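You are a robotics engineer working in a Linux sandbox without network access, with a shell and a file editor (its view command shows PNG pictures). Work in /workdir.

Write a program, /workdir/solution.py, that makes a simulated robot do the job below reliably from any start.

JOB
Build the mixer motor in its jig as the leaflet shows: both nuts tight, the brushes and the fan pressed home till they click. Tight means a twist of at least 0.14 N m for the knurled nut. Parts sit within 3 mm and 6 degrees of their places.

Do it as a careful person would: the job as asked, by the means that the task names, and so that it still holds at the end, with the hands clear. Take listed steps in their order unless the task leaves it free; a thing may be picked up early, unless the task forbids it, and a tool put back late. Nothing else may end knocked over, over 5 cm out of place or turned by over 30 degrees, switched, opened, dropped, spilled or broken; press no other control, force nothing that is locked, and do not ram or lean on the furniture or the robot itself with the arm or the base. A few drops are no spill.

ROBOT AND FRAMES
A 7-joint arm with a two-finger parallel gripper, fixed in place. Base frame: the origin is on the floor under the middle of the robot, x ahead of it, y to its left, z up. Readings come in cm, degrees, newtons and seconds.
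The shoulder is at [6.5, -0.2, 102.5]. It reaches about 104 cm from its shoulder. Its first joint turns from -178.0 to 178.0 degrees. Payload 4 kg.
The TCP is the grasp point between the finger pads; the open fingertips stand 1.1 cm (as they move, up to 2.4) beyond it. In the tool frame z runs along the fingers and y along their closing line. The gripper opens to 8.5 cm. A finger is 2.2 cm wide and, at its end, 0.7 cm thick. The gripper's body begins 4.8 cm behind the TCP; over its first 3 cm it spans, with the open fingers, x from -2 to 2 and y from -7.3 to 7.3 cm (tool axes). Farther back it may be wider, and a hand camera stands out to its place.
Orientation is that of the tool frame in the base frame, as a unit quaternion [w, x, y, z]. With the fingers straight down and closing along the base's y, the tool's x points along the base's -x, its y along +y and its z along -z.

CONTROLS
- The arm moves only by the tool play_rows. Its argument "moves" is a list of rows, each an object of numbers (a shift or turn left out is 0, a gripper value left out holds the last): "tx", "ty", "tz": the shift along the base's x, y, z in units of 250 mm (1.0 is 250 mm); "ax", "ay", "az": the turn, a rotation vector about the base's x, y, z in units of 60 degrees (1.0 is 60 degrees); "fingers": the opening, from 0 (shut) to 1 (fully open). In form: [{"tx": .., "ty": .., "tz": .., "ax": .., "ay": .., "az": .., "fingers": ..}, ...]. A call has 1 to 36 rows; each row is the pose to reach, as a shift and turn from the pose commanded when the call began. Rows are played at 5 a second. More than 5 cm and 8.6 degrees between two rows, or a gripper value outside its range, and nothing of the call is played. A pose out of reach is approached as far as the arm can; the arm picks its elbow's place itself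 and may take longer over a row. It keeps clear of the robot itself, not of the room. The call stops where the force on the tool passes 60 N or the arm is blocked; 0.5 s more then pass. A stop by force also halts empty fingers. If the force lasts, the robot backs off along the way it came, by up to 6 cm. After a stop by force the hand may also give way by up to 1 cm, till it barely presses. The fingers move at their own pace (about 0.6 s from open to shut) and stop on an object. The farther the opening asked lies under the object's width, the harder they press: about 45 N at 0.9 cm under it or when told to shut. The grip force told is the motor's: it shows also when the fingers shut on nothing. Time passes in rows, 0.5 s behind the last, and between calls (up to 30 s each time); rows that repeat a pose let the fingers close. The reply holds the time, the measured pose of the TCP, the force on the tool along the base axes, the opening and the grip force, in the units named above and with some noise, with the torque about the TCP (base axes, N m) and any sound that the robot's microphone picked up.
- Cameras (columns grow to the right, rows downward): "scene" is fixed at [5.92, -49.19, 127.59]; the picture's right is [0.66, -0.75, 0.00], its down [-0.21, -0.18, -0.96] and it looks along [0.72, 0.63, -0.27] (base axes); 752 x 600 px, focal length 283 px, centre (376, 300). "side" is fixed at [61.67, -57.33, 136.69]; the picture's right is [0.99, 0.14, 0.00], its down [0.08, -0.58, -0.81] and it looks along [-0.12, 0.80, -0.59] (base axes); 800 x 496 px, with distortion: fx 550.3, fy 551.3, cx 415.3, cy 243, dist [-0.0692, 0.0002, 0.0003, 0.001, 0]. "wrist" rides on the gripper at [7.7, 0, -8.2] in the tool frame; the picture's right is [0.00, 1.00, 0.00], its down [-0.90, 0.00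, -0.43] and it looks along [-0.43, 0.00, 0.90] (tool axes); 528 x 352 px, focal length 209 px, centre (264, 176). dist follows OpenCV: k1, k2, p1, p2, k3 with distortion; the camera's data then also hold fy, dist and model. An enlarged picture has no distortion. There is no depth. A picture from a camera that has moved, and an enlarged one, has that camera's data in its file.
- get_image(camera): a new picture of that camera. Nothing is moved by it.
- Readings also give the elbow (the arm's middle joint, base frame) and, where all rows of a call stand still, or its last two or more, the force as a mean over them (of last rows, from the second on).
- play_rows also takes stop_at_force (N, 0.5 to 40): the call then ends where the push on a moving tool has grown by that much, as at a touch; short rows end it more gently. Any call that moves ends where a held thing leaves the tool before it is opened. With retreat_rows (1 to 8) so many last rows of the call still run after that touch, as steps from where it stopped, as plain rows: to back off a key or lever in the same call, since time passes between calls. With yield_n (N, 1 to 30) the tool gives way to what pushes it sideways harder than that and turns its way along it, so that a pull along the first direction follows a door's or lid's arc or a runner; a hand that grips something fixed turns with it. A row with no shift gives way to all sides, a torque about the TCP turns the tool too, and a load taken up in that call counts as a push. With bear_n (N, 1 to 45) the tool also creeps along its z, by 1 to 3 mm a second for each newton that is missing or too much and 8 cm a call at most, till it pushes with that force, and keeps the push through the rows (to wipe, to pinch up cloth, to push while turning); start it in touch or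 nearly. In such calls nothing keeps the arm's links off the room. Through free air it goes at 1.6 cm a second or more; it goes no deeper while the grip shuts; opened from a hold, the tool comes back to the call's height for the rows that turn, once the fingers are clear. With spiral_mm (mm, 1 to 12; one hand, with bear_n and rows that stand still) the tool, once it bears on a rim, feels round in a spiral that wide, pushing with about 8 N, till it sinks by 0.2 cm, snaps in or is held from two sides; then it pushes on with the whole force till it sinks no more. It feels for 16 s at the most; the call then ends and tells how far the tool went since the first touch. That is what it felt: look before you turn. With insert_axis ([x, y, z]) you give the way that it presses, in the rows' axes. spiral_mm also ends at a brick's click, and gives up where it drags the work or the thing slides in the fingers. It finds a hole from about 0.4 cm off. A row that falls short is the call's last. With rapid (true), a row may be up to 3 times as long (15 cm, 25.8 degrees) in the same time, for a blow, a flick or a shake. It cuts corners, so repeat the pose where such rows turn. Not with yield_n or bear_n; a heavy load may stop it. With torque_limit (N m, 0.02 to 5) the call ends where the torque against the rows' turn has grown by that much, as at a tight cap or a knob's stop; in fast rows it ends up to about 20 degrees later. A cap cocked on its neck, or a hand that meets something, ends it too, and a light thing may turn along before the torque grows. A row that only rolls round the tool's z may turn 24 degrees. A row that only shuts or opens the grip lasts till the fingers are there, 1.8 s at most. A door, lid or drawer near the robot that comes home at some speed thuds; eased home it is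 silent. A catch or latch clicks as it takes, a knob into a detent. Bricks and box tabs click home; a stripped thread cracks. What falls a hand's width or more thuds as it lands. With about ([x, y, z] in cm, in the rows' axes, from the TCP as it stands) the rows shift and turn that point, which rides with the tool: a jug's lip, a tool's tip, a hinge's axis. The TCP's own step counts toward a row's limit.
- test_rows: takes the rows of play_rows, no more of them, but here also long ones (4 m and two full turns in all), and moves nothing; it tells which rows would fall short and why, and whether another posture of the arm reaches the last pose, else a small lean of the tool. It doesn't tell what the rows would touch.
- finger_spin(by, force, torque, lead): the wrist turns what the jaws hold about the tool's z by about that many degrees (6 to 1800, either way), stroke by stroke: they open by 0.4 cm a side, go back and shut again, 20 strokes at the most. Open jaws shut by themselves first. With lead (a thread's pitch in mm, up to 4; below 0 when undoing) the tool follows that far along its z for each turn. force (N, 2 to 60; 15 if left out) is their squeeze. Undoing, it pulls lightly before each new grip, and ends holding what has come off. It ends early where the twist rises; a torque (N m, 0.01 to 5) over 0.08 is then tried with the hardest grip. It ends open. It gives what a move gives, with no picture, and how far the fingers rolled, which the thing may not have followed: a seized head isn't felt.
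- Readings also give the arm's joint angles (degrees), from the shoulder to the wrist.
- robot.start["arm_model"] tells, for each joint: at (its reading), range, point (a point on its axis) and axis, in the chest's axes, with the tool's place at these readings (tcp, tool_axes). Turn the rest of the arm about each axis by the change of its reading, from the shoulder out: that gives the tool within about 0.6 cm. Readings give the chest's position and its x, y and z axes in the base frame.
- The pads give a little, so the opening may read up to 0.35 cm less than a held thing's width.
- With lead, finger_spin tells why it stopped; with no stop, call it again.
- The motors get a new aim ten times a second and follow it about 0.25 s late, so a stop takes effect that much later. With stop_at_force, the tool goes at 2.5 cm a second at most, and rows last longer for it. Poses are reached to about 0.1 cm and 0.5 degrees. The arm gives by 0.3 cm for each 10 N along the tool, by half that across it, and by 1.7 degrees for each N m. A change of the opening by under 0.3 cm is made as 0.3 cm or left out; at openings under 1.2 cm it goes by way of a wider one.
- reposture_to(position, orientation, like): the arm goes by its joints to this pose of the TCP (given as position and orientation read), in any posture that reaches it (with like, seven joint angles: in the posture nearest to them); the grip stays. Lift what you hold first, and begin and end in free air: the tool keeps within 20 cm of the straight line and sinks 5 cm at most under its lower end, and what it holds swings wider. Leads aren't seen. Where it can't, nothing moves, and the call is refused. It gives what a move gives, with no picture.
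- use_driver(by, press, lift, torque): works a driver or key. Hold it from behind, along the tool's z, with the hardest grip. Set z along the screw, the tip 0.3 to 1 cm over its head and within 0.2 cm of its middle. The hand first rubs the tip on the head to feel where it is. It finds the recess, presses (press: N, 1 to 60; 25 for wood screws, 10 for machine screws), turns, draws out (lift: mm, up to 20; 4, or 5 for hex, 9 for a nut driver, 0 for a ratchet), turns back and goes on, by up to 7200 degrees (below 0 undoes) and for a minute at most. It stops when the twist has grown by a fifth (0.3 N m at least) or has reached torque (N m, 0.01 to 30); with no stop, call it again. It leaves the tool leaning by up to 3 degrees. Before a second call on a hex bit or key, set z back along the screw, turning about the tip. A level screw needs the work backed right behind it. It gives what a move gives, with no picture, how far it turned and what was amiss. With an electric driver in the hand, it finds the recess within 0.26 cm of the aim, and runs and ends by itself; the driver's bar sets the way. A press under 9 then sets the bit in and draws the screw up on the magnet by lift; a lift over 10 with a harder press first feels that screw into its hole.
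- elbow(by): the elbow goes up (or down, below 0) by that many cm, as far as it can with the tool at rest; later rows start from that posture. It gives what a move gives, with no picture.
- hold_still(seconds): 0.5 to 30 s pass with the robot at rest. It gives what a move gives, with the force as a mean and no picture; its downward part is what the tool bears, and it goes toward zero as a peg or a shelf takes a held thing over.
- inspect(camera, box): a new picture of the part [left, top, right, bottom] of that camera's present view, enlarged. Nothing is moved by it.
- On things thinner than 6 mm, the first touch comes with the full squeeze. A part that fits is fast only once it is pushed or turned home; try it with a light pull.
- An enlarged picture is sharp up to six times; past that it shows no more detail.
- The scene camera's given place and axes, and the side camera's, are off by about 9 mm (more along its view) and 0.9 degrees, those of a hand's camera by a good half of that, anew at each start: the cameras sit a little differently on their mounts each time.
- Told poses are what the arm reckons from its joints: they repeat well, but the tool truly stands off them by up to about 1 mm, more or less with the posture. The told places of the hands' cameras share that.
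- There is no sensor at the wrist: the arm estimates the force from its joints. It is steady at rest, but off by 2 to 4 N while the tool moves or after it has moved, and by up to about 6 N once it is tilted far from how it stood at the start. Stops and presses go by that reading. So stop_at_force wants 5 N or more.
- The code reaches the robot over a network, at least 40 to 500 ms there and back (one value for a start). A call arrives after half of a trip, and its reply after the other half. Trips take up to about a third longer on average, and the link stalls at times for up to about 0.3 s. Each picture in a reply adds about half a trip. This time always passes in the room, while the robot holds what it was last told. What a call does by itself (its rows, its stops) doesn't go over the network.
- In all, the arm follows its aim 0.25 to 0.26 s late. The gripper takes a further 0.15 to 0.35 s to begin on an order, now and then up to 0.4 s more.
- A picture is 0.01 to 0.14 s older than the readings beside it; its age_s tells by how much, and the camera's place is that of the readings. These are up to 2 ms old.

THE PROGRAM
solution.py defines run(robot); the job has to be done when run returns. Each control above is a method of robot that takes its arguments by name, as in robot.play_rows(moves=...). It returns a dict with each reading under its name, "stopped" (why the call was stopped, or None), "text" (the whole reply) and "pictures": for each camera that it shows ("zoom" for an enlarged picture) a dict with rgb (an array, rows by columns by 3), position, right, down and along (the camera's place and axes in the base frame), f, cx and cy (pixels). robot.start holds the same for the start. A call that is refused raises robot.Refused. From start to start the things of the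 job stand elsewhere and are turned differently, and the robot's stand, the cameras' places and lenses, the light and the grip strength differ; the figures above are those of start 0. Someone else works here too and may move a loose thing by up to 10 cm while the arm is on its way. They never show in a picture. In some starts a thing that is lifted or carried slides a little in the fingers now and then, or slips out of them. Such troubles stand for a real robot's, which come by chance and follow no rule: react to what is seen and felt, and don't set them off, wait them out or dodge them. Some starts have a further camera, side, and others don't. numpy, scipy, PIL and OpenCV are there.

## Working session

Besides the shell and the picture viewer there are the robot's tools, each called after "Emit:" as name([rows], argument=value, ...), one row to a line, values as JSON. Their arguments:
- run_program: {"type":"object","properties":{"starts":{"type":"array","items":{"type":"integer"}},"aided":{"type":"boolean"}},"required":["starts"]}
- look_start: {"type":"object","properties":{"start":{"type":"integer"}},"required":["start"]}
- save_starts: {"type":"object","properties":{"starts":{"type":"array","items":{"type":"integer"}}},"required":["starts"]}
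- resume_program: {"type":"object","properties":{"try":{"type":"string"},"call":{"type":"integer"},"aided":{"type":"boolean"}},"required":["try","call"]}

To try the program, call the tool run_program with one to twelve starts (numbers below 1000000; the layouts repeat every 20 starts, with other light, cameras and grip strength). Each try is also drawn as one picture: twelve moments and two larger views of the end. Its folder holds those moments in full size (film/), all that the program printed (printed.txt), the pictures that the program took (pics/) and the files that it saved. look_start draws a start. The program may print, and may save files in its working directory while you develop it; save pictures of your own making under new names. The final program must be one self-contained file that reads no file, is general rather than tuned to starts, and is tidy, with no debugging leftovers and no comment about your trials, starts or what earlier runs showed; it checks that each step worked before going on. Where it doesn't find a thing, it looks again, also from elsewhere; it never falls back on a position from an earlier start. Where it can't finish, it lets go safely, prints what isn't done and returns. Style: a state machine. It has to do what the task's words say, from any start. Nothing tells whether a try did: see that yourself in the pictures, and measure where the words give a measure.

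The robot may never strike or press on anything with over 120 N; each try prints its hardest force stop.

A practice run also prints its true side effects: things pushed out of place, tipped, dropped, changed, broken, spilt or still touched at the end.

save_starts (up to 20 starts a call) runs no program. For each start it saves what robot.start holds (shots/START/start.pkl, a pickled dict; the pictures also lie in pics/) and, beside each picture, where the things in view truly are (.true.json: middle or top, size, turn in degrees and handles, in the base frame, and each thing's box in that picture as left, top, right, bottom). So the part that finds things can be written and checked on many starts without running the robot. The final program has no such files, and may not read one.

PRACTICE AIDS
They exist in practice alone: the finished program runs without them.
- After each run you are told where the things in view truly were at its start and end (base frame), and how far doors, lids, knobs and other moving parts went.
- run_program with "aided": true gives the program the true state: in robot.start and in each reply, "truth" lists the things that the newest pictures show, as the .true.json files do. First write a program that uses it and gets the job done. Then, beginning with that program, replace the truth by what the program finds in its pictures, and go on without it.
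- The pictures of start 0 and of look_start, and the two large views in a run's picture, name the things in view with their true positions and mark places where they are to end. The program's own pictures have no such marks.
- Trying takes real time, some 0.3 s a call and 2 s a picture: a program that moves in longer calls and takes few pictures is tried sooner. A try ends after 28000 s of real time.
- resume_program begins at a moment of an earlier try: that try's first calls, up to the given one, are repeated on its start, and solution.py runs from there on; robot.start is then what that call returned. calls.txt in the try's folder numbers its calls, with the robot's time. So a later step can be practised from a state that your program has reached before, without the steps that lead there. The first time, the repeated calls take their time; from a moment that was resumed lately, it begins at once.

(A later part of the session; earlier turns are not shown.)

View /tmp/m1.png

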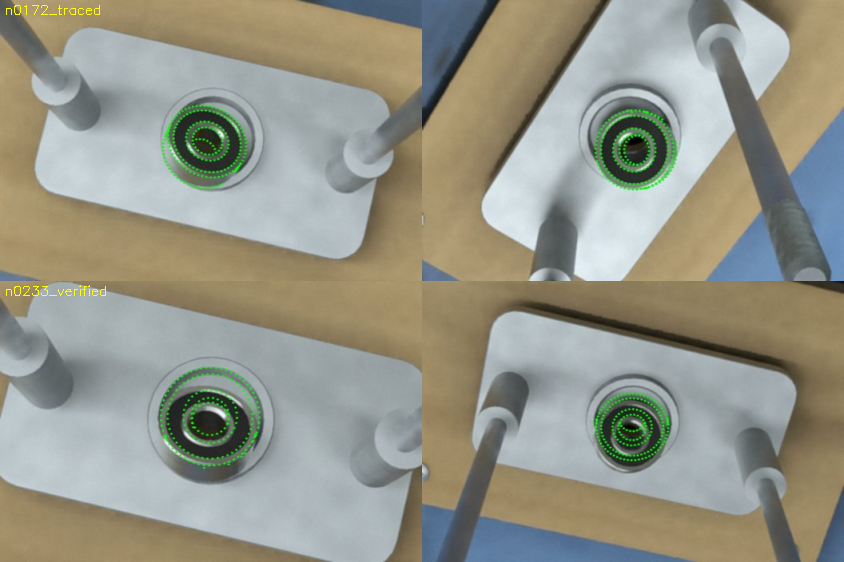

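```bash
cd /workdir && ls src && wc -l src/* && cat src/80_job.py
```

```text
00_head.py
10_geometry.py
20_parts.py
22_models.py
30_vision.py
40_arm.py
45_world.py
48_colour.py
50_survey.py
55_census.py
60_grasp.py
62_staging.py
70_hand.py
80_job.py
90_run.py
    11 src/00_head.py
   254 src/10_geometry.py
    54 src/20_parts.py
    56 src/22_models.py
   207 src/30_vision.py
   203 src/40_arm.py
   141 src/45_world.py
    53 src/48_colour.py
    74 src/50_survey.py
   321 src/55_census.py
   178 src/60_grasp.py
   125 src/62_staging.py
   271 src/70_hand.py
   687 src/80_job.py
    11 src/90_run.py
  2646 total


# ---------------------------------------------------------------- the state machine

PECKS = [(0.11, angle) for angle in (0, 180, 60, 240, 120, 300)] + [(0.22, angle) for angle in range(0, 360, 40)]
BRUSH_TRIES = [(0, 0), (0, 0.14), (0, -0.14), (0.13, 0.05), (-0.13, 0.05), (0, 0.28), (0, -0.26),
               (0.13, 0.2), (-0.13, 0.2), (0.13, -0.12), (-0.13, -0.12), (0.25, 0.05), (-0.25, 0.05)]
CIRCLES = [(radius, angle) for radius in (0.1, 0.2) for angle in range(0, 360, 45)] + [(0, 0)] * 2
SPAN = (-34, 104)                                          # the bearings that the survey takes in
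RINGS = ((42, -8, 18), (53, -13, 15), (62, -18, 13))       # distance, lean and spacing of the survey's views
FAIR = 4.0                                                 # a grasp that costs more is worth a regrasp
PATIENCE = 12                                              # troubles in one step before the job is given up
MENDS = {"bearing": "seat", "nut": "screw", "brush": "pinch", "fan": "seat"}


class Job(Worker):
    """Each state is a method that returns the name of the next state."""

    def __init__(self, robot):
        super().__init__(robot)
        self.jig = self.views = self.first_chart = self.reason = None
        self.part = self.chosen = self.placing = self.bias = None
        self.done, self.flaws = [], []
        self.staging = self.entering = self.fast = False
        self.troubles = self.searches = self.mends = 0

    @property
    def step(self):
        return STEPS[len(self.done)]

    @property
    def frame(self):
        """The motor's frame: that of the lower bracket, once it stands in the jig."""
        return self.done[0].pose if self.done else self.jig.pose @ shift(z=1.0)

    def advance(self, state):
        """Run one state. Returns the next one, which after a trouble is its remedy."""
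        try:
            return getattr(self, state)()
        except (Trouble, self.arm.robot.Refused, ArithmeticError, LookupError, ValueError, cv2.error) as trouble:
            note(f"TROUBLE in {state}: {trouble}" + ("" if isinstance(trouble, Trouble) else traceback.format_exc()[-600:]))
            self.troubles, self.reason = self.troubles + 1, str(trouble)
            if self.troubles > PATIENCE + 6:
                return None
            if self.troubles > PATIENCE + (3 if self.arm.gripping else 0):
                return "leave"
            return getattr(trouble, "remedy", "recover")

    # -- after a trouble

    def recover(self):
        if self.held:
            return "withdraw" if self.entering else "set_down"
        return "verify" if self.entering else "choose" if self.bench else "survey"

    def withdraw(self):
        """Draw the part back out the way it came, to put it down and take it anew."""
        self.entering = not self.edge_on(self.backed_off(), 0.3, 12)
        return "release" if self.entering else "set_down"

    def slipped(self):
        """The part has left the fingers: it may be on its way into the motor, or anywhere on the table."""
        thing = self.held
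        thing.pose, thing.examined = self.arm.tool @ inv(self.hold), False
        self.held = self.grasp = self.hold = None
        self.arm.go(shift(z=3) @ self.arm.tool, 0.8)
        self.entering = bool(self.placing) and math.dist(thing.centre[:2], self.jig.centre[:2]) < 9
        if self.entering:
            return "trace"
        self.bench.things.remove(thing)
        return "survey"

    def leave(self):
        """Ease down whatever is still in the hand, and draw the hand clear."""
        if self.arm.gripping:
            height = self.room().lowest(self.arm.tool, self.arm.opening) - self.bench.height
            self.edge_on(shift(z=-height) @ self.arm.tool, 0.4)
            self.let_go()
        self.held = None
        if self.bench:
            self.rise()
        return None

    # -- finding things

    def glide(self, polar):
        """Move through the free air high over the bench."""
        arm = self.arm
        for _ in range(4):
            if arm.play(eased(arm, arm.here(), np.array(polar, float), 4.0), FULL_OPEN):
                return
            if not arm.shied:
                break
        raise Trouble("the arm was stopped on its way")

    def survey(self):
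        """Take pictures all over the table; each new search does so from other places."""
        arm, level, self.entering = self.arm, self.arm.shoulder[2] + 4.5, False
        if self.bench:
            self.rise()
        else:
            arm.go(shift(z=max(0.0, level + 2 - arm.tool[2, 3])) @ arm.tool, 3.0, FULL_OPEN)
            arm.reposture(0)
        self.views, span = [], SPAN
        for ring, (distance, lean, spacing) in enumerate(RINGS):
            bearings = np.arange(span[1] - self.searches * 0.4 % 1 * spacing, span[0] - spacing / 2, -spacing)
            bearings, views = bearings[::-1] if ring == 1 else bearings, []
            for bearing in bearings:
                self.glide([bearing, distance - 2 * (self.searches % 3), level, 0, lean, 0])
                views.append(arm.look([132, 12 - 6 * ring, 396, 188 - 6 * ring]))
            if arm.eye.table is None:
                arm.eye.table = table_colour([view.rgb for view in views])
            seen = [bearing for bearing, view in zip(bearings, views)
                    if hue_map(view, "table")[:120, 130:400].mean() > 0.05]
            span = np.clip((min(seen) - 18, max(seen) + 18), *SPAN) if seen else span
            self.views += [view for view in views if hue_map(view, "table").mean() > 0.02]
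        self.searches += 1
        return "take_stock" if self.bench else "calibrate"

    def calibrate(self):
        """Find the jig, and with it the true place of the hand camera."""
        arm, views = self.arm, []
        placed = find_jig(self.views, table_height(self.views))
        if placed is None:
            raise Trouble("the jig is not in sight")
        jig = Thing("jig", placed)
        bearing, top = arm.polar(placed)[0], placed[:3, 3] + 1.8 * Z
        for roll, lean, height in ((-120, (0, 0), 22), (-120, (0, 0), 36), (0, (0, 0), 36), (0, (0, 0), 22),
                                   (0, (30, 0), 21), (0, (-30, 0), 21), (0, (0, -28), 21), (120, (0, 0), 22)):
            rotation = arm.from_polar([bearing, 1, 0, *lean, roll])[:3, :3]
            self.glide(arm.polar(pose(top + rotation[:, 2] * height / rotation[2, 2], rotation)))
            arm.raise_elbow(6)
            views.append(arm.look_at(jig.skin[::20], 2.0))
        jig.pose, misfit = calibrate(arm.eye, views, placed)
        note("calibrated", jig=jig.pose[:3, 3], misfit=misfit)
        if misfit > 0.12:
            raise Trouble("the views of the jig disagree")
        self.jig, self.bench = jig, Bench(jig.pose[2, 3])
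        self.bench.things.append(jig)
        return "take_stock"

    def missing(self):
        return [kind for kind in KINDS for _ in range(KINDS[kind].count - len(self.bench.all(kind)))]

    def take_stock(self):
        """Strike out what is no longer in its place, and find what is missing."""
        bench = self.bench
        if not bench.all("leaflet"):
            bench.things += find_leaflet(Chart(bench, self.views, self.jig.centre, 70, 0.8), self.arm.shoulder)
        chart = Chart(bench, self.views, self.jig.centre, 62)
        bench.outline = table_outline(chart)
        bench.things = [thing for thing in bench.things
                        if thing.fitted or thing.kind not in KINDS or still_there(chart, thing)]
        census(chart, self.missing(), self.first_chart)
        note("stock", job=self)
        self.views, self.first_chart = None, self.first_chart or chart
        return "survey" if self.searches == 1 and (self.missing() or not bench.all("leaflet")) else "choose"

    def refute(self, thing, why):
        """Strike out a thing that was likely never there, and look for it anew."""
        self.bench.things.remove(thing)
        self.bench.mirages.append(thing)
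        raise Trouble(why, "survey")

    def examine(self, thing):
        """Look at a loose thing from close by, to see just how it lies; in doubt, from a third side too."""
        views = self.views_of(thing)
        placed, share, flat = fit_closely(self.bench, thing, views)
        if share > 0.15 and (share < 0.36 or not flat):
            views.append(self.view_of(thing, views, 2.0))
            placed, share, flat = fit_closely(self.bench, thing, views)
        note("located", thing, placed, share, views, flat=flat)
        if share < (0.28 if thing.solid.size > 3 else 0.33):
            self.refute(thing, f"the {thing.kind} is not where it was seen")
        if thing.rolled and flat:
            placed, thing.shifts = placed @ shift(z=0.7) @ spin(X, 90) @ shift(z=-0.7), 1
        thing.pose, thing.flat, thing.examined = placed, flat, True

    # -- choosing what to pick up, and how

    def choose(self):
        self.entering, self.placing = False, None
        if len(self.done) == len(STEPS) or self.troubles > PATIENCE:
            return "leave"
        loose = [thing for thing in self.bench.loose() if thing.kind == self.step.kind]
        if not loose:
            self.reason = f"no {self.step.kind} is to be found"
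            return "survey" if self.searches < 9 else "leave"
        self.arm.raise_elbow(35)
        self.part = min(loose, key=lambda thing: np.linalg.norm(thing.centre - self.jig.centre) - 30 * thing.shifts)
        self.examine(self.part)
        return "plan"

    def step_cost(self, thing, *ignored):
        return grasp_for_step(self.arm, self.room(thing, *ignored), thing, self.step, self.frame)

    def stage(self, thing):
        """Where to shift a thing: the step's part so that the step can follow, any other out of the way."""
        def sequel(shifted):
            if thing is self.part:
                handy = 1.5 * Z - unit((shifted.centre - self.arm.shoulder) * (1, 1, 0))
                return min(self.step_cost(shifted, thing)[0], 13 - 3 * shifted.pose[:3, 2] @ handy)
            distance = np.linalg.norm(shifted.centre - self.part.centre)
            tilt = 0 if thing.kind in ("armature", "sleeve") else between(shifted.pose[:3, 2], Z)
            return 6 * ramp(distance, 16, 8) + tilt / 15

        return Staging(self.arm, self.bench, thing, sequel)

    def neighbours(self, thing):
        """The other loose things, the nearest first, each with its distance."""
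        tree = cKDTree(thing.skin)
        others = [(tree.query(other.skin)[0].min(), other) for other in self.bench.loose() if other is not thing]
        return sorted(others, key=lambda pair: pair[0])

    def way_to_shift(self, thing, chain=()):
        """The thing and a grasp to shift it by; or, if others hinder that, one of them and a grasp for that."""
        near = [other for distance, other in self.neighbours(thing) if distance < 6 and other not in chain]
        loads = [other for other in near if lies_on(other, thing)]
        if not loads and thing.shifts < 3:
            options = []
            for placed in either_end(thing.kind, thing.pose):
                thing.pose = placed
                options.append((*self.stage(thing).grasp(), placed))
            _, grasp, thing.pose = min(options, key=lambda option: option[0])
            if grasp:
                return thing, grasp
        for other in (loads or near)[:3] if len(chain) < 2 else ():
            found = self.way_to_shift(other, (*chain, thing))
            if found:
                return found
        return None

    def next_move(self):
        """What to pick up next, by which grasp, and whether it is only to be shifted."""
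        part, loose = self.part, self.bench.loose()
        for thing in loose if not self.done else ():
            found = thing is not part and crowds(thing, self.frame) and self.way_to_shift(thing, (part,))
            if found:
                return (*found, True)
        cost, grasp = self.step_cost(part)
        covered = any(lies_on(other, part) for other in loose if other is not part)
        if grasp and not covered and (part.flat or part.shifts > 1) and (cost < FAIR or part.shifts):
            return part, grasp, False
        if part.shifts and not grasp:
            loose.sort(key=lambda thing: min(np.linalg.norm(thing.centre - at.centre) for at in (part, self.jig)))
            for thing in loose[1:5]:
                found = self.step_cost(part, thing)[1] and self.way_to_shift(thing, (part,))
                if found:
                    return (*found, True)
        found = self.way_to_shift(part)
        if found:
            return (*found, True)
        if grasp:
            return part, grasp, False
        if part.cornered:
            self.refute(part, f"there is no way to grasp the {part.kind}")
        part.cornered = True
        raise Trouble(f"there is no way to grasp the {part.kind}")

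    def plan(self):
        """Settle on the next move, looking closely at whatever the hand or the thing would pass narrowly."""
        doubtful = [other for distance, other in self.neighbours(self.part) if distance < 1.0 and not other.examined]
        if not doubtful:
            thing, grasp, self.staging = self.next_move()
            self.chosen = (thing, grasp)
            tools = [thing.pose @ grasp.hold @ shift(z=-back) for back in (0, 2, 4.5)]
            opening = open_wide(grasp.grip)
            doubtful = [other for other in self.bench.loose() if not other.examined
                        and (other is thing or min(hand_gap(tool, opening, other.skin) for tool in tools) < 0.9)]
            note("grasp", kind=thing.kind, staging=self.staging, pitch=grasp.pitch, hold=grasp.hold[:3, 3], polar=self.arm.polar(tools[0]))
        for other in doubtful:
            self.examine(other)
        return "plan" if doubtful else "pick"

    def pick(self):
        self.take(*self.chosen)
        self.held.rolled = False
        if self.held.kind == "brush" and not self.staging:
            self.check_carbon()
        return "set_down" if self.staging else "bring"

    def set_down(self):
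        """Put the held thing down on bare table; or back where it was, if it is slipping or no place is found."""
        arm, thing, goal = self.arm, self.held, None
        for _ in range(3):
            if not self.check_hold() and goal is not None:
                break
            at_origin = apart(arm.tool, shift(z=4) @ self.origin) < 0.5
< truncated lines 321-452 >
...12)
        if step.kind in ("bearing", "nut"):
            self.let_go()
            return MENDS[step.kind]
        return "release"

    def press(self, home, most, slack=None):
        """Push toward this pose of the tool, on its line, till a click is heard or the force is `most`; then ease off.

        With `slack`, a stop that near to the pose will do; held up farther off, the tool feels round in a small circle.
        Returns how far short of the pose it stopped.
        """
        arm, way, side = self.arm, self.way, unit(np.cross(self.way, self.frame[:3, 0]))
        arm.aim, start, rest = arm.tool, arm.tool, arm.force
        offsets, offset, gain, stride = iter(CIRCLES), np.zeros(3), 0.0, 0.0
        for _ in range(70):
            error = home[:3, 3] + offset - arm.tool[:3, 3]
            ahead, pushing = error @ way, (rest - arm.force) @ way
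            note("push", short=ahead, off=error - way * ahead, force=arm.force, sound=arm.heard)
            if "snap" in arm.heard or ahead < -0.45 or slack and ahead < slack and gain < 0.03 and pushing > 20:
                break
            if pushing > most - 1.5:
                radius, angle = next(offsets, (None, None))
                if slack is None or ahead < slack or radius is None:
                    break
                error = error - offset
                offset = turn(way, angle) @ side * radius
                error = error + offset
            stride = np.clip((most - pushing) / 24, -0.1, 0.55 if gain > 0.6 * stride > 0 and ahead > 1.1 else 0.25)
            before = arm.tool[:3, 3]
            if not arm.push(way * stride + 0.8 * (error - way * ahead), 0.2):
                break
            gain = (arm.tool[:3, 3] - before) @ way
        eased_off = pose(way * ((arm.tool[:3, 3] - start[:3, 3]) @ way) + offset) @ start
        arm.play(arm.line(arm.aim, eased_off, 0.4), base=arm.aim)
        return ahead

    def fingertips(self, rotation, opening):
        """The pose of the tool, turned so, with the lowest edge of its fingertips on top of the part at home."""
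        edge, top = -1.1 if rotation[2, 0] > 0.2 else 0, carry(self.home, (0, 0, self.part.solid.high[2]))
        return pose(top - rotation @ (edge, 0, tip_reach(opening)), rotation)

    def centre(self):
        """Move a bearing that rides on its seat's edge to the middle: a squeeze between the studs, a shove across."""
        arm, thing, grasp = self.arm, self.part, self.chosen[1]
        tool, home = self.home @ grasp.hold, self.frame @ self.placing.home
        across = unit(tool[:3, 0] * (1, 1, 0))
        foot, top = ((carry(thing.pose, (0, 0, z)) - home[:3, 3]) @ across for z in (-0.5, thing.solid.high[2]))
        around = pose(0.42 * Z + min(top, 0.3) * across) @ tool
        self.travel(shift(z=3) @ around, open_wide(grasp.grip))
        self.edge_on(around, 0.2)
        arm.set_fingers(grasp.grip.width - 0.2)
        note("squeezed", width=arm.opening, force=arm.force, at=arm.tool[:3, 3] - around[:3, 3], foot=foot, top=top)
        arm.set_fingers(grasp.grip.width + 0.8)
        arm.go(shift(z=1.5) @ arm.tool, 0.4)
        arm.set_fingers(0.5)
        side = across * math.copysign(1, foot)
        rim = pose(top * across + 1.45 * side) @ self.fingertips(swing(tool[:3, 2], across - Z) @ tool[:3, :3], 0.5)
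        arm.go(pose(1.5 * Z - side) @ rim, 0.4)
        if self.edge_on(shift(z=1.0) @ rim, 0.2):
            arm.go(shift(z=-0.15) @ rim, 0.1, stop_at_force=5)
            note("hooked", force=arm.force, at=arm.tool[:3, 3] - rim[:3, 3])
            arm.push(-(side + 0.6 * Z) * (1.5 + abs(foot)), 0.06, stop_at_force=36)
            note("shoved", force=arm.force, at=arm.tool[:3, 3] - rim[:3, 3])
        arm.go(shift(z=1.2) @ arm.tool, 0.3)
        return "seat"

    def seat(self):
        """Press a bearing, or a fan that has not clicked, home with the fingertips; a cocked bearing at its rim too."""
        arm, thing, short = self.arm, self.part, max(self.shortfall(), 0.0)
        lower = self.step.title == "lower bearing"
        opening = 1.1 if self.step.title == "upper bearing" else 0.5
        goal = self.fingertips((self.home @ self.chosen[1].hold)[:3, :3], opening)
        if self.mends:
            self.travel(shift(z=short + 3) @ goal, opening)
        else:
            arm.go(shift(z=1.3) @ arm.tool, 0.4)
            arm.set_fingers(opening)
        for aside in (0,) if not lower else (0.65, -0.65, 0) if self.mends else (0, 0.65, -0.65, 0):
            spot = pose(unit(goal[:3, 0] * (1, 1, 0)) * aside) @ goal
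            arm.go(shift(z=short + 0.5) @ spot, 0.3)
            arm.go(shift(z=short + 0.3) @ spot, 0.1)
            arm.go(shift(z=-0.2) @ spot, 0.1, stop_at_force=6)
            slack = 0.07 if thing.kind == "bearing" and not aside else None
            left = self.press(spot, 46 if not lower else 40 if self.mends else 36, slack)
            note("seated", aside=aside, left=left)
            if left < 0.08 and not aside:
                break
            arm.go(shift(z=0.6) @ arm.tool, 0.3)
        arm.go(shift(z=4) @ arm.tool, 0.8)
        if thing.kind == "bearing" and left > 0.16:
            raise Trouble(f"the {self.step.title} does not go home", "trace")
        return "verify"

    def screw(self):
        """Take a nut that sits on its stud squarely, and turn it down tight."""
        arm, grasp = self.arm, self.chosen[1]
        tool = pose(-self.way * max(self.shortfall(), 0.0)) @ self.home @ grasp.hold
        if self.mends:
            self.travel(shift(z=3) @ tool, open_wide(grasp.grip))
        if apart(arm.tool, tool) > 0.08 or between(arm.tool[:3, 2], tool[:3, 2]) > 1.5:
            self.edge_on(tool, 0.2)
        for _ in range(4):
            arm.read(arm.robot.finger_spin(by=900, force=15, torque=0.25, lead=1.0))
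            note("spun", width=arm.opening, left=(arm.tool[:3, 3] - (self.home @ grasp.hold)[:3, 3]), text=arm.stopped)
            if arm.stopped:
                break
        self.fast, arm.aim = "torque asked for" in (arm.stopped or ""), arm.tool
        arm.go(shift(z=4) @ arm.tool, 0.8)
        return "verify"

    def give(self):
        """How far the top of the motor has given way to the part."""
        top = self.done[7]
        view = self.arm.look_at(top.skin[::10], 1.0)
        shifts, screens = np.arange(-0.6, 1.2, 0.04), self.bench.screens(top.centre, top)
        scores = sweep(top.solid, self.bias @ top.pose, shifts[:, None] * self.way, [view], 0.08, screens)
        note("give", shift=shifts[scores.argmax()], score=scores.max(), show=([view], [(top.solid, pose(shifts[scores.argmax()] * self.way) @ self.bias @ top.pose)]))
        return shifts[scores.argmax()]

    def plug(self):
        """Slide a brush part way into its holder. A miss is seen, not felt: the motor tips that easily."""
        arm, step, centre = self.arm, self.step, self.bias
        across = np.cross(Z, self.way)
        for aside, up in BRUSH_TRIES:
            if aside or up:
                self.bias = pose(across * aside + Z * up) @ centre
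                self.line_up()
            arm.push(self.way * (self.shortfall() - step.lead + 0.55), 0.09)
            if self.shortfall() + self.give() < step.lead - 0.22:
                break
            arm.push(-self.way * 0.85, 0.15)
            if self.give() < -0.15:
                break
        else:
            self.part.rolled = self.part.carbon < 0.586
            raise Trouble("the brush finds no way in")
        for reach in (0.15, 0.25, 0.35):
            arm.push(self.way * (self.shortfall() - 0.8), 0.09)
            if self.shortfall() + self.give() < 0.97:
                break
            wiggle = [pose(d * reach * k) @ arm.aim
                      for d in (Z, across, Z) for k in (0.5, 1, 0.5, 0, -0.5, -1, -0.5, 0)]
            arm.play(wiggle, base=arm.aim)
        short = self.shortfall()
        self.let_go()
        self.part.pose = pose(-self.way * short) @ self.frame @ self.placing.home
        arm.go(shift(z=4) @ arm.tool, 0.5)
        return "pinch"

    def pinch(self):
        """Squeeze a brush home: one finger on its cap, the other behind the upper bracket."""
        arm, brush, top = self.arm, self.part, self.done[7]
        home = self.frame @ self.placing.home
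        width = 6.76
        poses = [home @ shift(3.2) @ spin(Z, -12 * side) @ pose((-1.41, -2.15 * side, 0.4), tool_down(yaw))
                 for side in (1, -1) for yaw in (90, -90)]
        tips = min(poses, key=lambda tool: strain(arm, tool @ shift(z=-2)))
        self.travel(tips @ shift(z=-7.5), FULL_OPEN)
        view = arm.look_at(np.vstack([top.skin[::10], brush.skin[::10]]), 0.8)
        bias = self.anchor(view, top.centre, 6.0, ("upper bracket",))
        shorts, screens = np.arange(-0.1, 1.5, 0.04), self.bench.screens(brush.centre, brush)
        found = []
        for sag in (0, 3, 6, 9, 12):
            placed = bias @ home @ shift(1.2, 0, 0.7) @ spin(Y, -sag) @ shift(-1.2, 0, -0.7)
            scores = sweep(brush.solid, placed, -shorts[:, None] * self.way, [view], 0.08, screens)
            found.append((scores.max(), shorts[scores.argmax()], 2.9 * math.tan(math.radians(sag)), placed))
        _, short, sag, placed = max(found, key=lambda f: f[0])
        note("brush stands", short=short, sag=sag, score=[f[0] for f in found], show=([view], [(brush.solid, pose(-self.way * short) @ placed)]))

        def hand(left, opening, rise):
            """The pose with the outer finger on the cap of a brush that is `left` short of home."""
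            offset = Z * rise - self.way * (left + (width - opening) / 2)
            return pose(offset) @ bias @ tips @ shift(z=-tip_reach(opening))

        start = hand((short + FULL_OPEN - width) / 2, FULL_OPEN, -sag / 2)
        arm.go(shift(z=2.4) @ start, 0.6)
        arm.go(shift(z=2.0) @ start, 0.2)
        arm.go(start, 0.2, stop_at_force=7)
        note("pinch stopped", when=arm.stopped, off=arm.tool[:3, 3] - start[:3, 3], force=arm.force)
        if sag > 0.2:
            arm.go(hand(short - 0.2, FULL_OPEN, -sag / 2), 0.1)
            arm.go(hand(short - 0.45, FULL_OPEN, sag / 2), 0.08)
            short -= 0.3
        last = -1.1
        for left in np.arange(short + 0.1, -1.2, -0.36):
            opening = width + max(left, 0)
            arm.play([hand(max(left, 0), opening, sag / 2)] * 2, width + left, base=arm.aim)
            note("push", left=left, width=arm.opening, force=arm.force, torque=arm.torque, sound=arm.heard)
            if left < last:
                break
            if "snap" in arm.heard:
                last = max(last, min(left, -0.1))
        arm.play([hand(0.8, FULL_OPEN, sag / 2)], FULL_OPEN, base=arm.aim)
        arm.go(shift(z=5) @ arm.tool, 0.6)
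        return "verify"

    def release(self):
        self.let_go()
        self.arm.go(shift(z=4) @ self.arm.tool, 0.8)
        return "verify"

    # -- checking a step

    def motor_views(self, margin):
        """Two views of the part, each set right by the parts that are in place."""
        views = self.views_of(self.part, margin)
        for view in views:
            view.tool = inv(self.anchor(view, self.part.pose[:3, 3])) @ view.tool
        return views

    def standing(self, placed):
        """How far a part in this pose is short of home, and whether it is on its way there: in line and not tilted."""
        home, middle = self.frame @ self.placing.home, self.part.solid.middle
        offset = carry(home, middle) - carry(placed, middle)
        upright = between(placed[:3, 2], home[:3, 2]) < (14 if self.part.kind in MENDS else 5)
        return float(offset @ self.way), upright and np.linalg.norm(np.cross(offset, self.way)) < 0.4

    def verify(self):
        """See that the part sits in its place, and has clicked or is tight if it should be."""
        thing = self.part
        thing.pose = self.frame @ self.placing.home
        views, screens = self.motor_views(2.0), self.bench.screens(thing.centre, thing)
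        placed, share = refine(thing.solid, thing.pose, views, (0.1, 0.1, 0.2, 3, 3, 2), 0.4, screens)
        note("verified", thing, placed, share, views, local=(inv(self.frame) @ placed)[:3, 3], tilt=between(placed[:3, 2], Z))
        short, in_line = self.standing(placed)
        if thing.kind == "bearing":
            self.fast = short < 0.06 and between(placed[:3, 2], Z) < 4
        self.fast = self.fast or thing.kind in ("brush", "fan") and "snap" in self.arm.heard
        if share < (0.3 if self.mends else 0.38) or short > 0.24 or not in_line:
            raise Trouble(f"the {self.step.title} is not in its place", "trace")
        if not self.fast and self.mends < 3:
            self.mends += 1
            raise Trouble(f"the {self.step.title} is not fast", MENDS[thing.kind])
        if not self.fast:
            self.flaws.append(f"the {self.step.title} is not fast")
        if thing.kind not in ("armature", "upper bracket"):     # later parts are aimed by how these stand off home
            thing.pose = refine(thing.solid, thing.pose, views, (0.1, 0.1, 0.002, 0.02, 0.02, 1), 0.3, screens)[0]
        thing.fitted = True
        self.done.append(thing)
        self.troubles, self.searches = 0, 1
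        return "choose"

    def trace(self):
        """Look for the part all along its way into the motor, and choose how to go on from there."""
        thing, lead, home = self.part, self.step.lead, self.frame @ self.placing.home
        thing.pose = pose(-self.way * lead / 2) @ home
        views, screens = self.motor_views(2.5 + lead / 2), self.bench.screens(thing.centre, thing)
        tilts = (10, 20) if self.step.title == "lower bearing" else (8,)
        guesses = [nudged(home, np.r_[-self.way * short, turn(Z, yaw) @ X * tilt], thing.solid.middle)
                   for short in np.arange(0, lead + 1.1, 1.0)
                   for tilt, yaw in [(0, 0), *itertools.product(tilts, range(0, 360, 90 // len(tilts)))]]
        tried = [search(thing.solid, guess, views, 0.75, 0.15, (0,), 0.6, screens) for guess in guesses]
        fits = [refine(thing.solid, guess, views, (0.3, 0.3, 0.3, 6, 6, 5), 0.3, screens)
                for guess, _ in sorted(tried, key=lambda pair: -pair[1])[:4]]
        fits = [(placed, share) for placed, share in fits if self.standing(placed)[0] > -0.3]
        placed, share = max(fits, key=lambda pair: pair[1], default=(home, 0))
        note("traced", thing, placed, share, views, standing=self.standing(placed))
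        if share < 0.36:
            self.bench.things.remove(thing)
            return "survey"
        thing.pose, thing.shifts, self.mends = placed, 0, self.mends + 1
        short, in_line = self.standing(placed)
        if self.step.title == "lower bearing" and apart(placed, home) < 1.3:
            return "centre"
        if in_line and short < 0.2:
            return "verify"
        return MENDS[thing.kind] if in_line and thing.kind in MENDS and short < lead - 0.1 else "choose"
```

```bash
cd /workdir && cat /tmp/h2.py; cat mk.sh; ls runs | tail -20
```

```text
def hook(job, state):
    if state == 'verify': return 'trace'
    arm = job.arm
    off = job.frame[:3, :3] @ np.array(OFF)
    arm.go(pose(off) @ job.goal(0), 0.2); arm.go(pose(off) @ job.goal(0), 0.2)
    job.let_go(); arm.go(shift(z=4) @ arm.tool, 0.8)
    return 'trace'
OFF = (-0.2, -0.5, 0.8)
#!/bin/bash
# mk.sh [resume.pkl] [stop tuple] [from state] [hook file]
cd /workdir
{ cat src/*.py; echo "RESUME = '$1'; STOP = ${2:-None}; FROM_STATE = '$3'"; cat dev/harness.py; [ -n "$4" ] && cat $4; } > solution.py
python -m py_compile solution.py
074_start205
075_start332
076_start400
076_start401
076_start402
076_start403
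076_start404
076_start405
076_start406
076_start407
076_start408
076_start409
077_start403
077_start405
078_start405
079_start403
080_start405
081_start403
082_start405
083_start403
```

```bash
cd /workdir && sed -n 296,440p src/80_job.py
```

```text
        if self.edge_on(shift(z=0.7) @ goal, 0.5, 9):
            arm.go(shift(z=0.5) @ goal, 0.2)
            arm.go(goal, 0.1, stop_at_force=7)
        self.check_hold(least=1)
        self.let_go()
        thing.examined, thing.flat, thing.shifts = False, True, thing.shifts + (placed is not None)
        arm.go(arm.tool @ shift(z=-4.5), 0.8)
        if placed is None:
            raise Trouble(f"the {thing.kind} had to be put back", "choose")
        if topples(thing.kind, placed):
            self.bench.things.remove(thing)
            raise Trouble(f"the {thing.kind} had to be left to topple", "survey")
        return "choose"

    # -- fitting a part

    @property
    def home(self):
        """The part's place in the motor, as the hand camera last had it."""
        return self.bias @ self.frame @ self.placing.home

    @property
    def way(self):
        return self.frame[:3, :3] @ self.step.way

    def goal(self, short):
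        """The tool's pose with the held part this far short of home."""
        return pose(-self.way * short) @ self.home @ self.hold

    def shortfall(self):
        placed = self.arm.tool @ inv(self.hold) if self.held else self.part.pose
        return float((self.home[:3, 3] - placed[:3, 3]) @ self.way)

    def bring(self):
        """Settle how the part, as it lies in the fingers now, is to go in, and carry it to the motor."""
        self.check_hold()
        if self.unsure:
            raise Trouble(f"the {self.step.kind} has slid too far in the fingers")
        placing = best_placing(self.arm, self.room(), self.step, self.frame, self.hold, self.grasp.grip.width)
        if placing.home is None:
            raise Trouble(f"the {self.step.kind} can't be fitted as it is held")
        self.bias, self.placing = np.eye(4), placing
        note("placing", cost=placing.cost, drop=placing.drop, polar=self.arm.polar(self.goal(0)))
        self.arm.heard, self.fast, self.mends = [], self.step.kind not in MENDS, 0
        (self.travel if self.entering else self.convey)(self.goal(self.step.lead + self.step.hover))
        self.entering = True
        return "aim"

    def anchor(self, view, point, reach=9.0, kinds=None):
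        """How the motor's parts round this point stand off their recorded places, as this view has them."""
        def moved(x):
            return pose(point) @ twist(x) @ pose(-point)

        sights = []
        for thing in [self.jig] + self.done:
            if kinds is None or thing.kind in kinds:
                local = carry(inv(thing.pose), point)
                near = thing.solid.within(lambda p, q=local: np.linalg.norm(p - q, axis=1) < reach)
                sights.append((view, near, lambda x, at=thing.pose: moved(x) @ at, self.bench.screens(point, thing)))
        x, _ = align(sights, (0.1, 0.1, 0.04, 0.05, 0.05, 0.3), 0.35)
        note("anchor", x=x, share=_, show=([view], [(s[1], s[2](x)) for s in sights]))
        return moved(x)

    def backed_off(self):
        """The tool's pose with the part drawn straight back to where it is aimed from."""
        return pose(-self.way * max(0.0, self.step.lead + self.step.hover - self.shortfall())) @ self.arm.tool

    def heed_slide(self, least):
        if self.check_hold(least=least) or self.unsure:
            self.arm.go(self.backed_off(), 0.5)
            raise Trouble(f"the {self.step.kind} has slid in the fingers", "bring")

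    def aim(self):
        """Look at the part and its place together, and line them up."""
        arm, step = self.arm, self.step
        self.heed_slide(0)
        entry = carry(self.frame @ self.placing.home, (0, 0, 0)) - self.way * step.lead
        around = np.array([(a, b, 0) for a in (-0.6, 0.6) for b in (-0.6, 0.6)] + [(0, 0, -0.8)])
        self.bias = self.anchor(arm.look_at(entry + step.guide[0] * around, 0.5), entry, *step.guide)
        self.line_up()
        if step.kind == "brush":
            return "plug"
        self.heed_slide(1)
        return "insert"

    def line_up(self):
        """Creep up to the entry, correcting as the part comes on."""
        arm, step = self.arm, self.step
        for gap in (0.9, 0.5, 0.35, 0.25, 0.2, 0.2):
            arm.go(self.goal(step.lead + gap), 0.4 if gap > 0.6 else 0.2)
            off = ((arm.tool - self.goal(step.lead + gap)) @ inv(self.hold))[:3, 3]
            if gap < 0.4 and np.linalg.norm(np.cross(off, self.way)) < 0.04:
                break
        note("aimed", gap=gap, off=off)

    def feed(self, end):
        """Go on, slowly at first, until the part is this far short of home. Returns whether it got there."""
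        first = max(end, self.shortfall() - 0.9)
        return self.edge_on(self.goal(first), 0.1) and (first == end or self.edge_on(self.goal(end), 0.3))

    def insert(self):
        """Feed the part in. Where it is held up, see whether it has slid, and try a little to each side."""
        arm, step, drop = self.arm, self.step, self.placing.drop
        tries, centre, deepest = 0, self.bias, self.shortfall()
        side, enough = unit(np.cross(self.way, self.frame[:3, 0])), max(drop, step.tight) + 0.25
        while not self.feed(drop if drop > 0.4 else -0.4) and self.shortfall() > enough:
            slid = self.check_hold(least=1)
            short = self.shortfall()
            note("held up", short=short, force=arm.force, tries=tries)
            astray = farthest(self.held.solid, arm.tool @ inv(self.hold), self.goal(short) @ inv(self.hold))
            if tries == len(PECKS) or slid and astray > 0.8:
                raise Trouble(f"the {step.title} does not go in")
            if short < enough:
                break
            if short < deepest - 0.6:
                tries, centre, deepest = 0, self.bias, short
            arm.go(pose(-self.way * 0.4) @ arm.tool, 0.2)
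            radius, angle = PECKS[tries]
            self.bias, tries = pose(turn(self.way, angle) @ side * radius * (not slid)) @ centre, tries + 1
            arm.go(self.goal(short + 0.3), 0.1)
        note("inserted", short=self.shortfall(), force=arm.force, off=arm.tool[:3, 3] - self.goal(0)[:3, 3])
        if step.title == "lower bearing" and self.press(self.goal(0), 12, 0.3) > 0.3:
            arm.go(self.goal(self.shortfall() + 0.03), 0.1)
        if step.title in ("upper bearing", "fan"):
            self.press(self.goal(0), 46 if step.kind == "fan" else 12)
        if step.kind in ("bearing", "nut"):
            self.let_go()
            return MENDS[step.kind]
        return "release"

    def press(self, home, most, slack=None):
        """Push toward this pose of the tool, on its line, till a click is heard or the force is `most`; then ease off.

        With `slack`, a stop that near to the pose will do; held up farther off, the tool feels round in a small circle.
        Returns how far short of the pose it stopped.
        """
        arm, way, side = self.arm, self.way, unit(np.cross(self.way, self.frame[:3, 0]))
        arm.aim, start, rest = arm.tool, arm.tool, arm.force
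        offsets, offset, gain, stride = iter(CIRCLES), np.zeros(3), 0.0, 0.0
        for _ in range(70):
            error = home[:3, 3] + offset - arm.tool[:3, 3]
            ahead, pushing = error @ way, (rest - arm.force) @ way
            note("push", short=ahead, off=error - way * ahead, force=arm.force, sound=arm.heard)
            if "snap" in arm.heard or ahead < -0.45 or slack and ahead < slack and gain < 0.03 and pushing > 20:
                break
```

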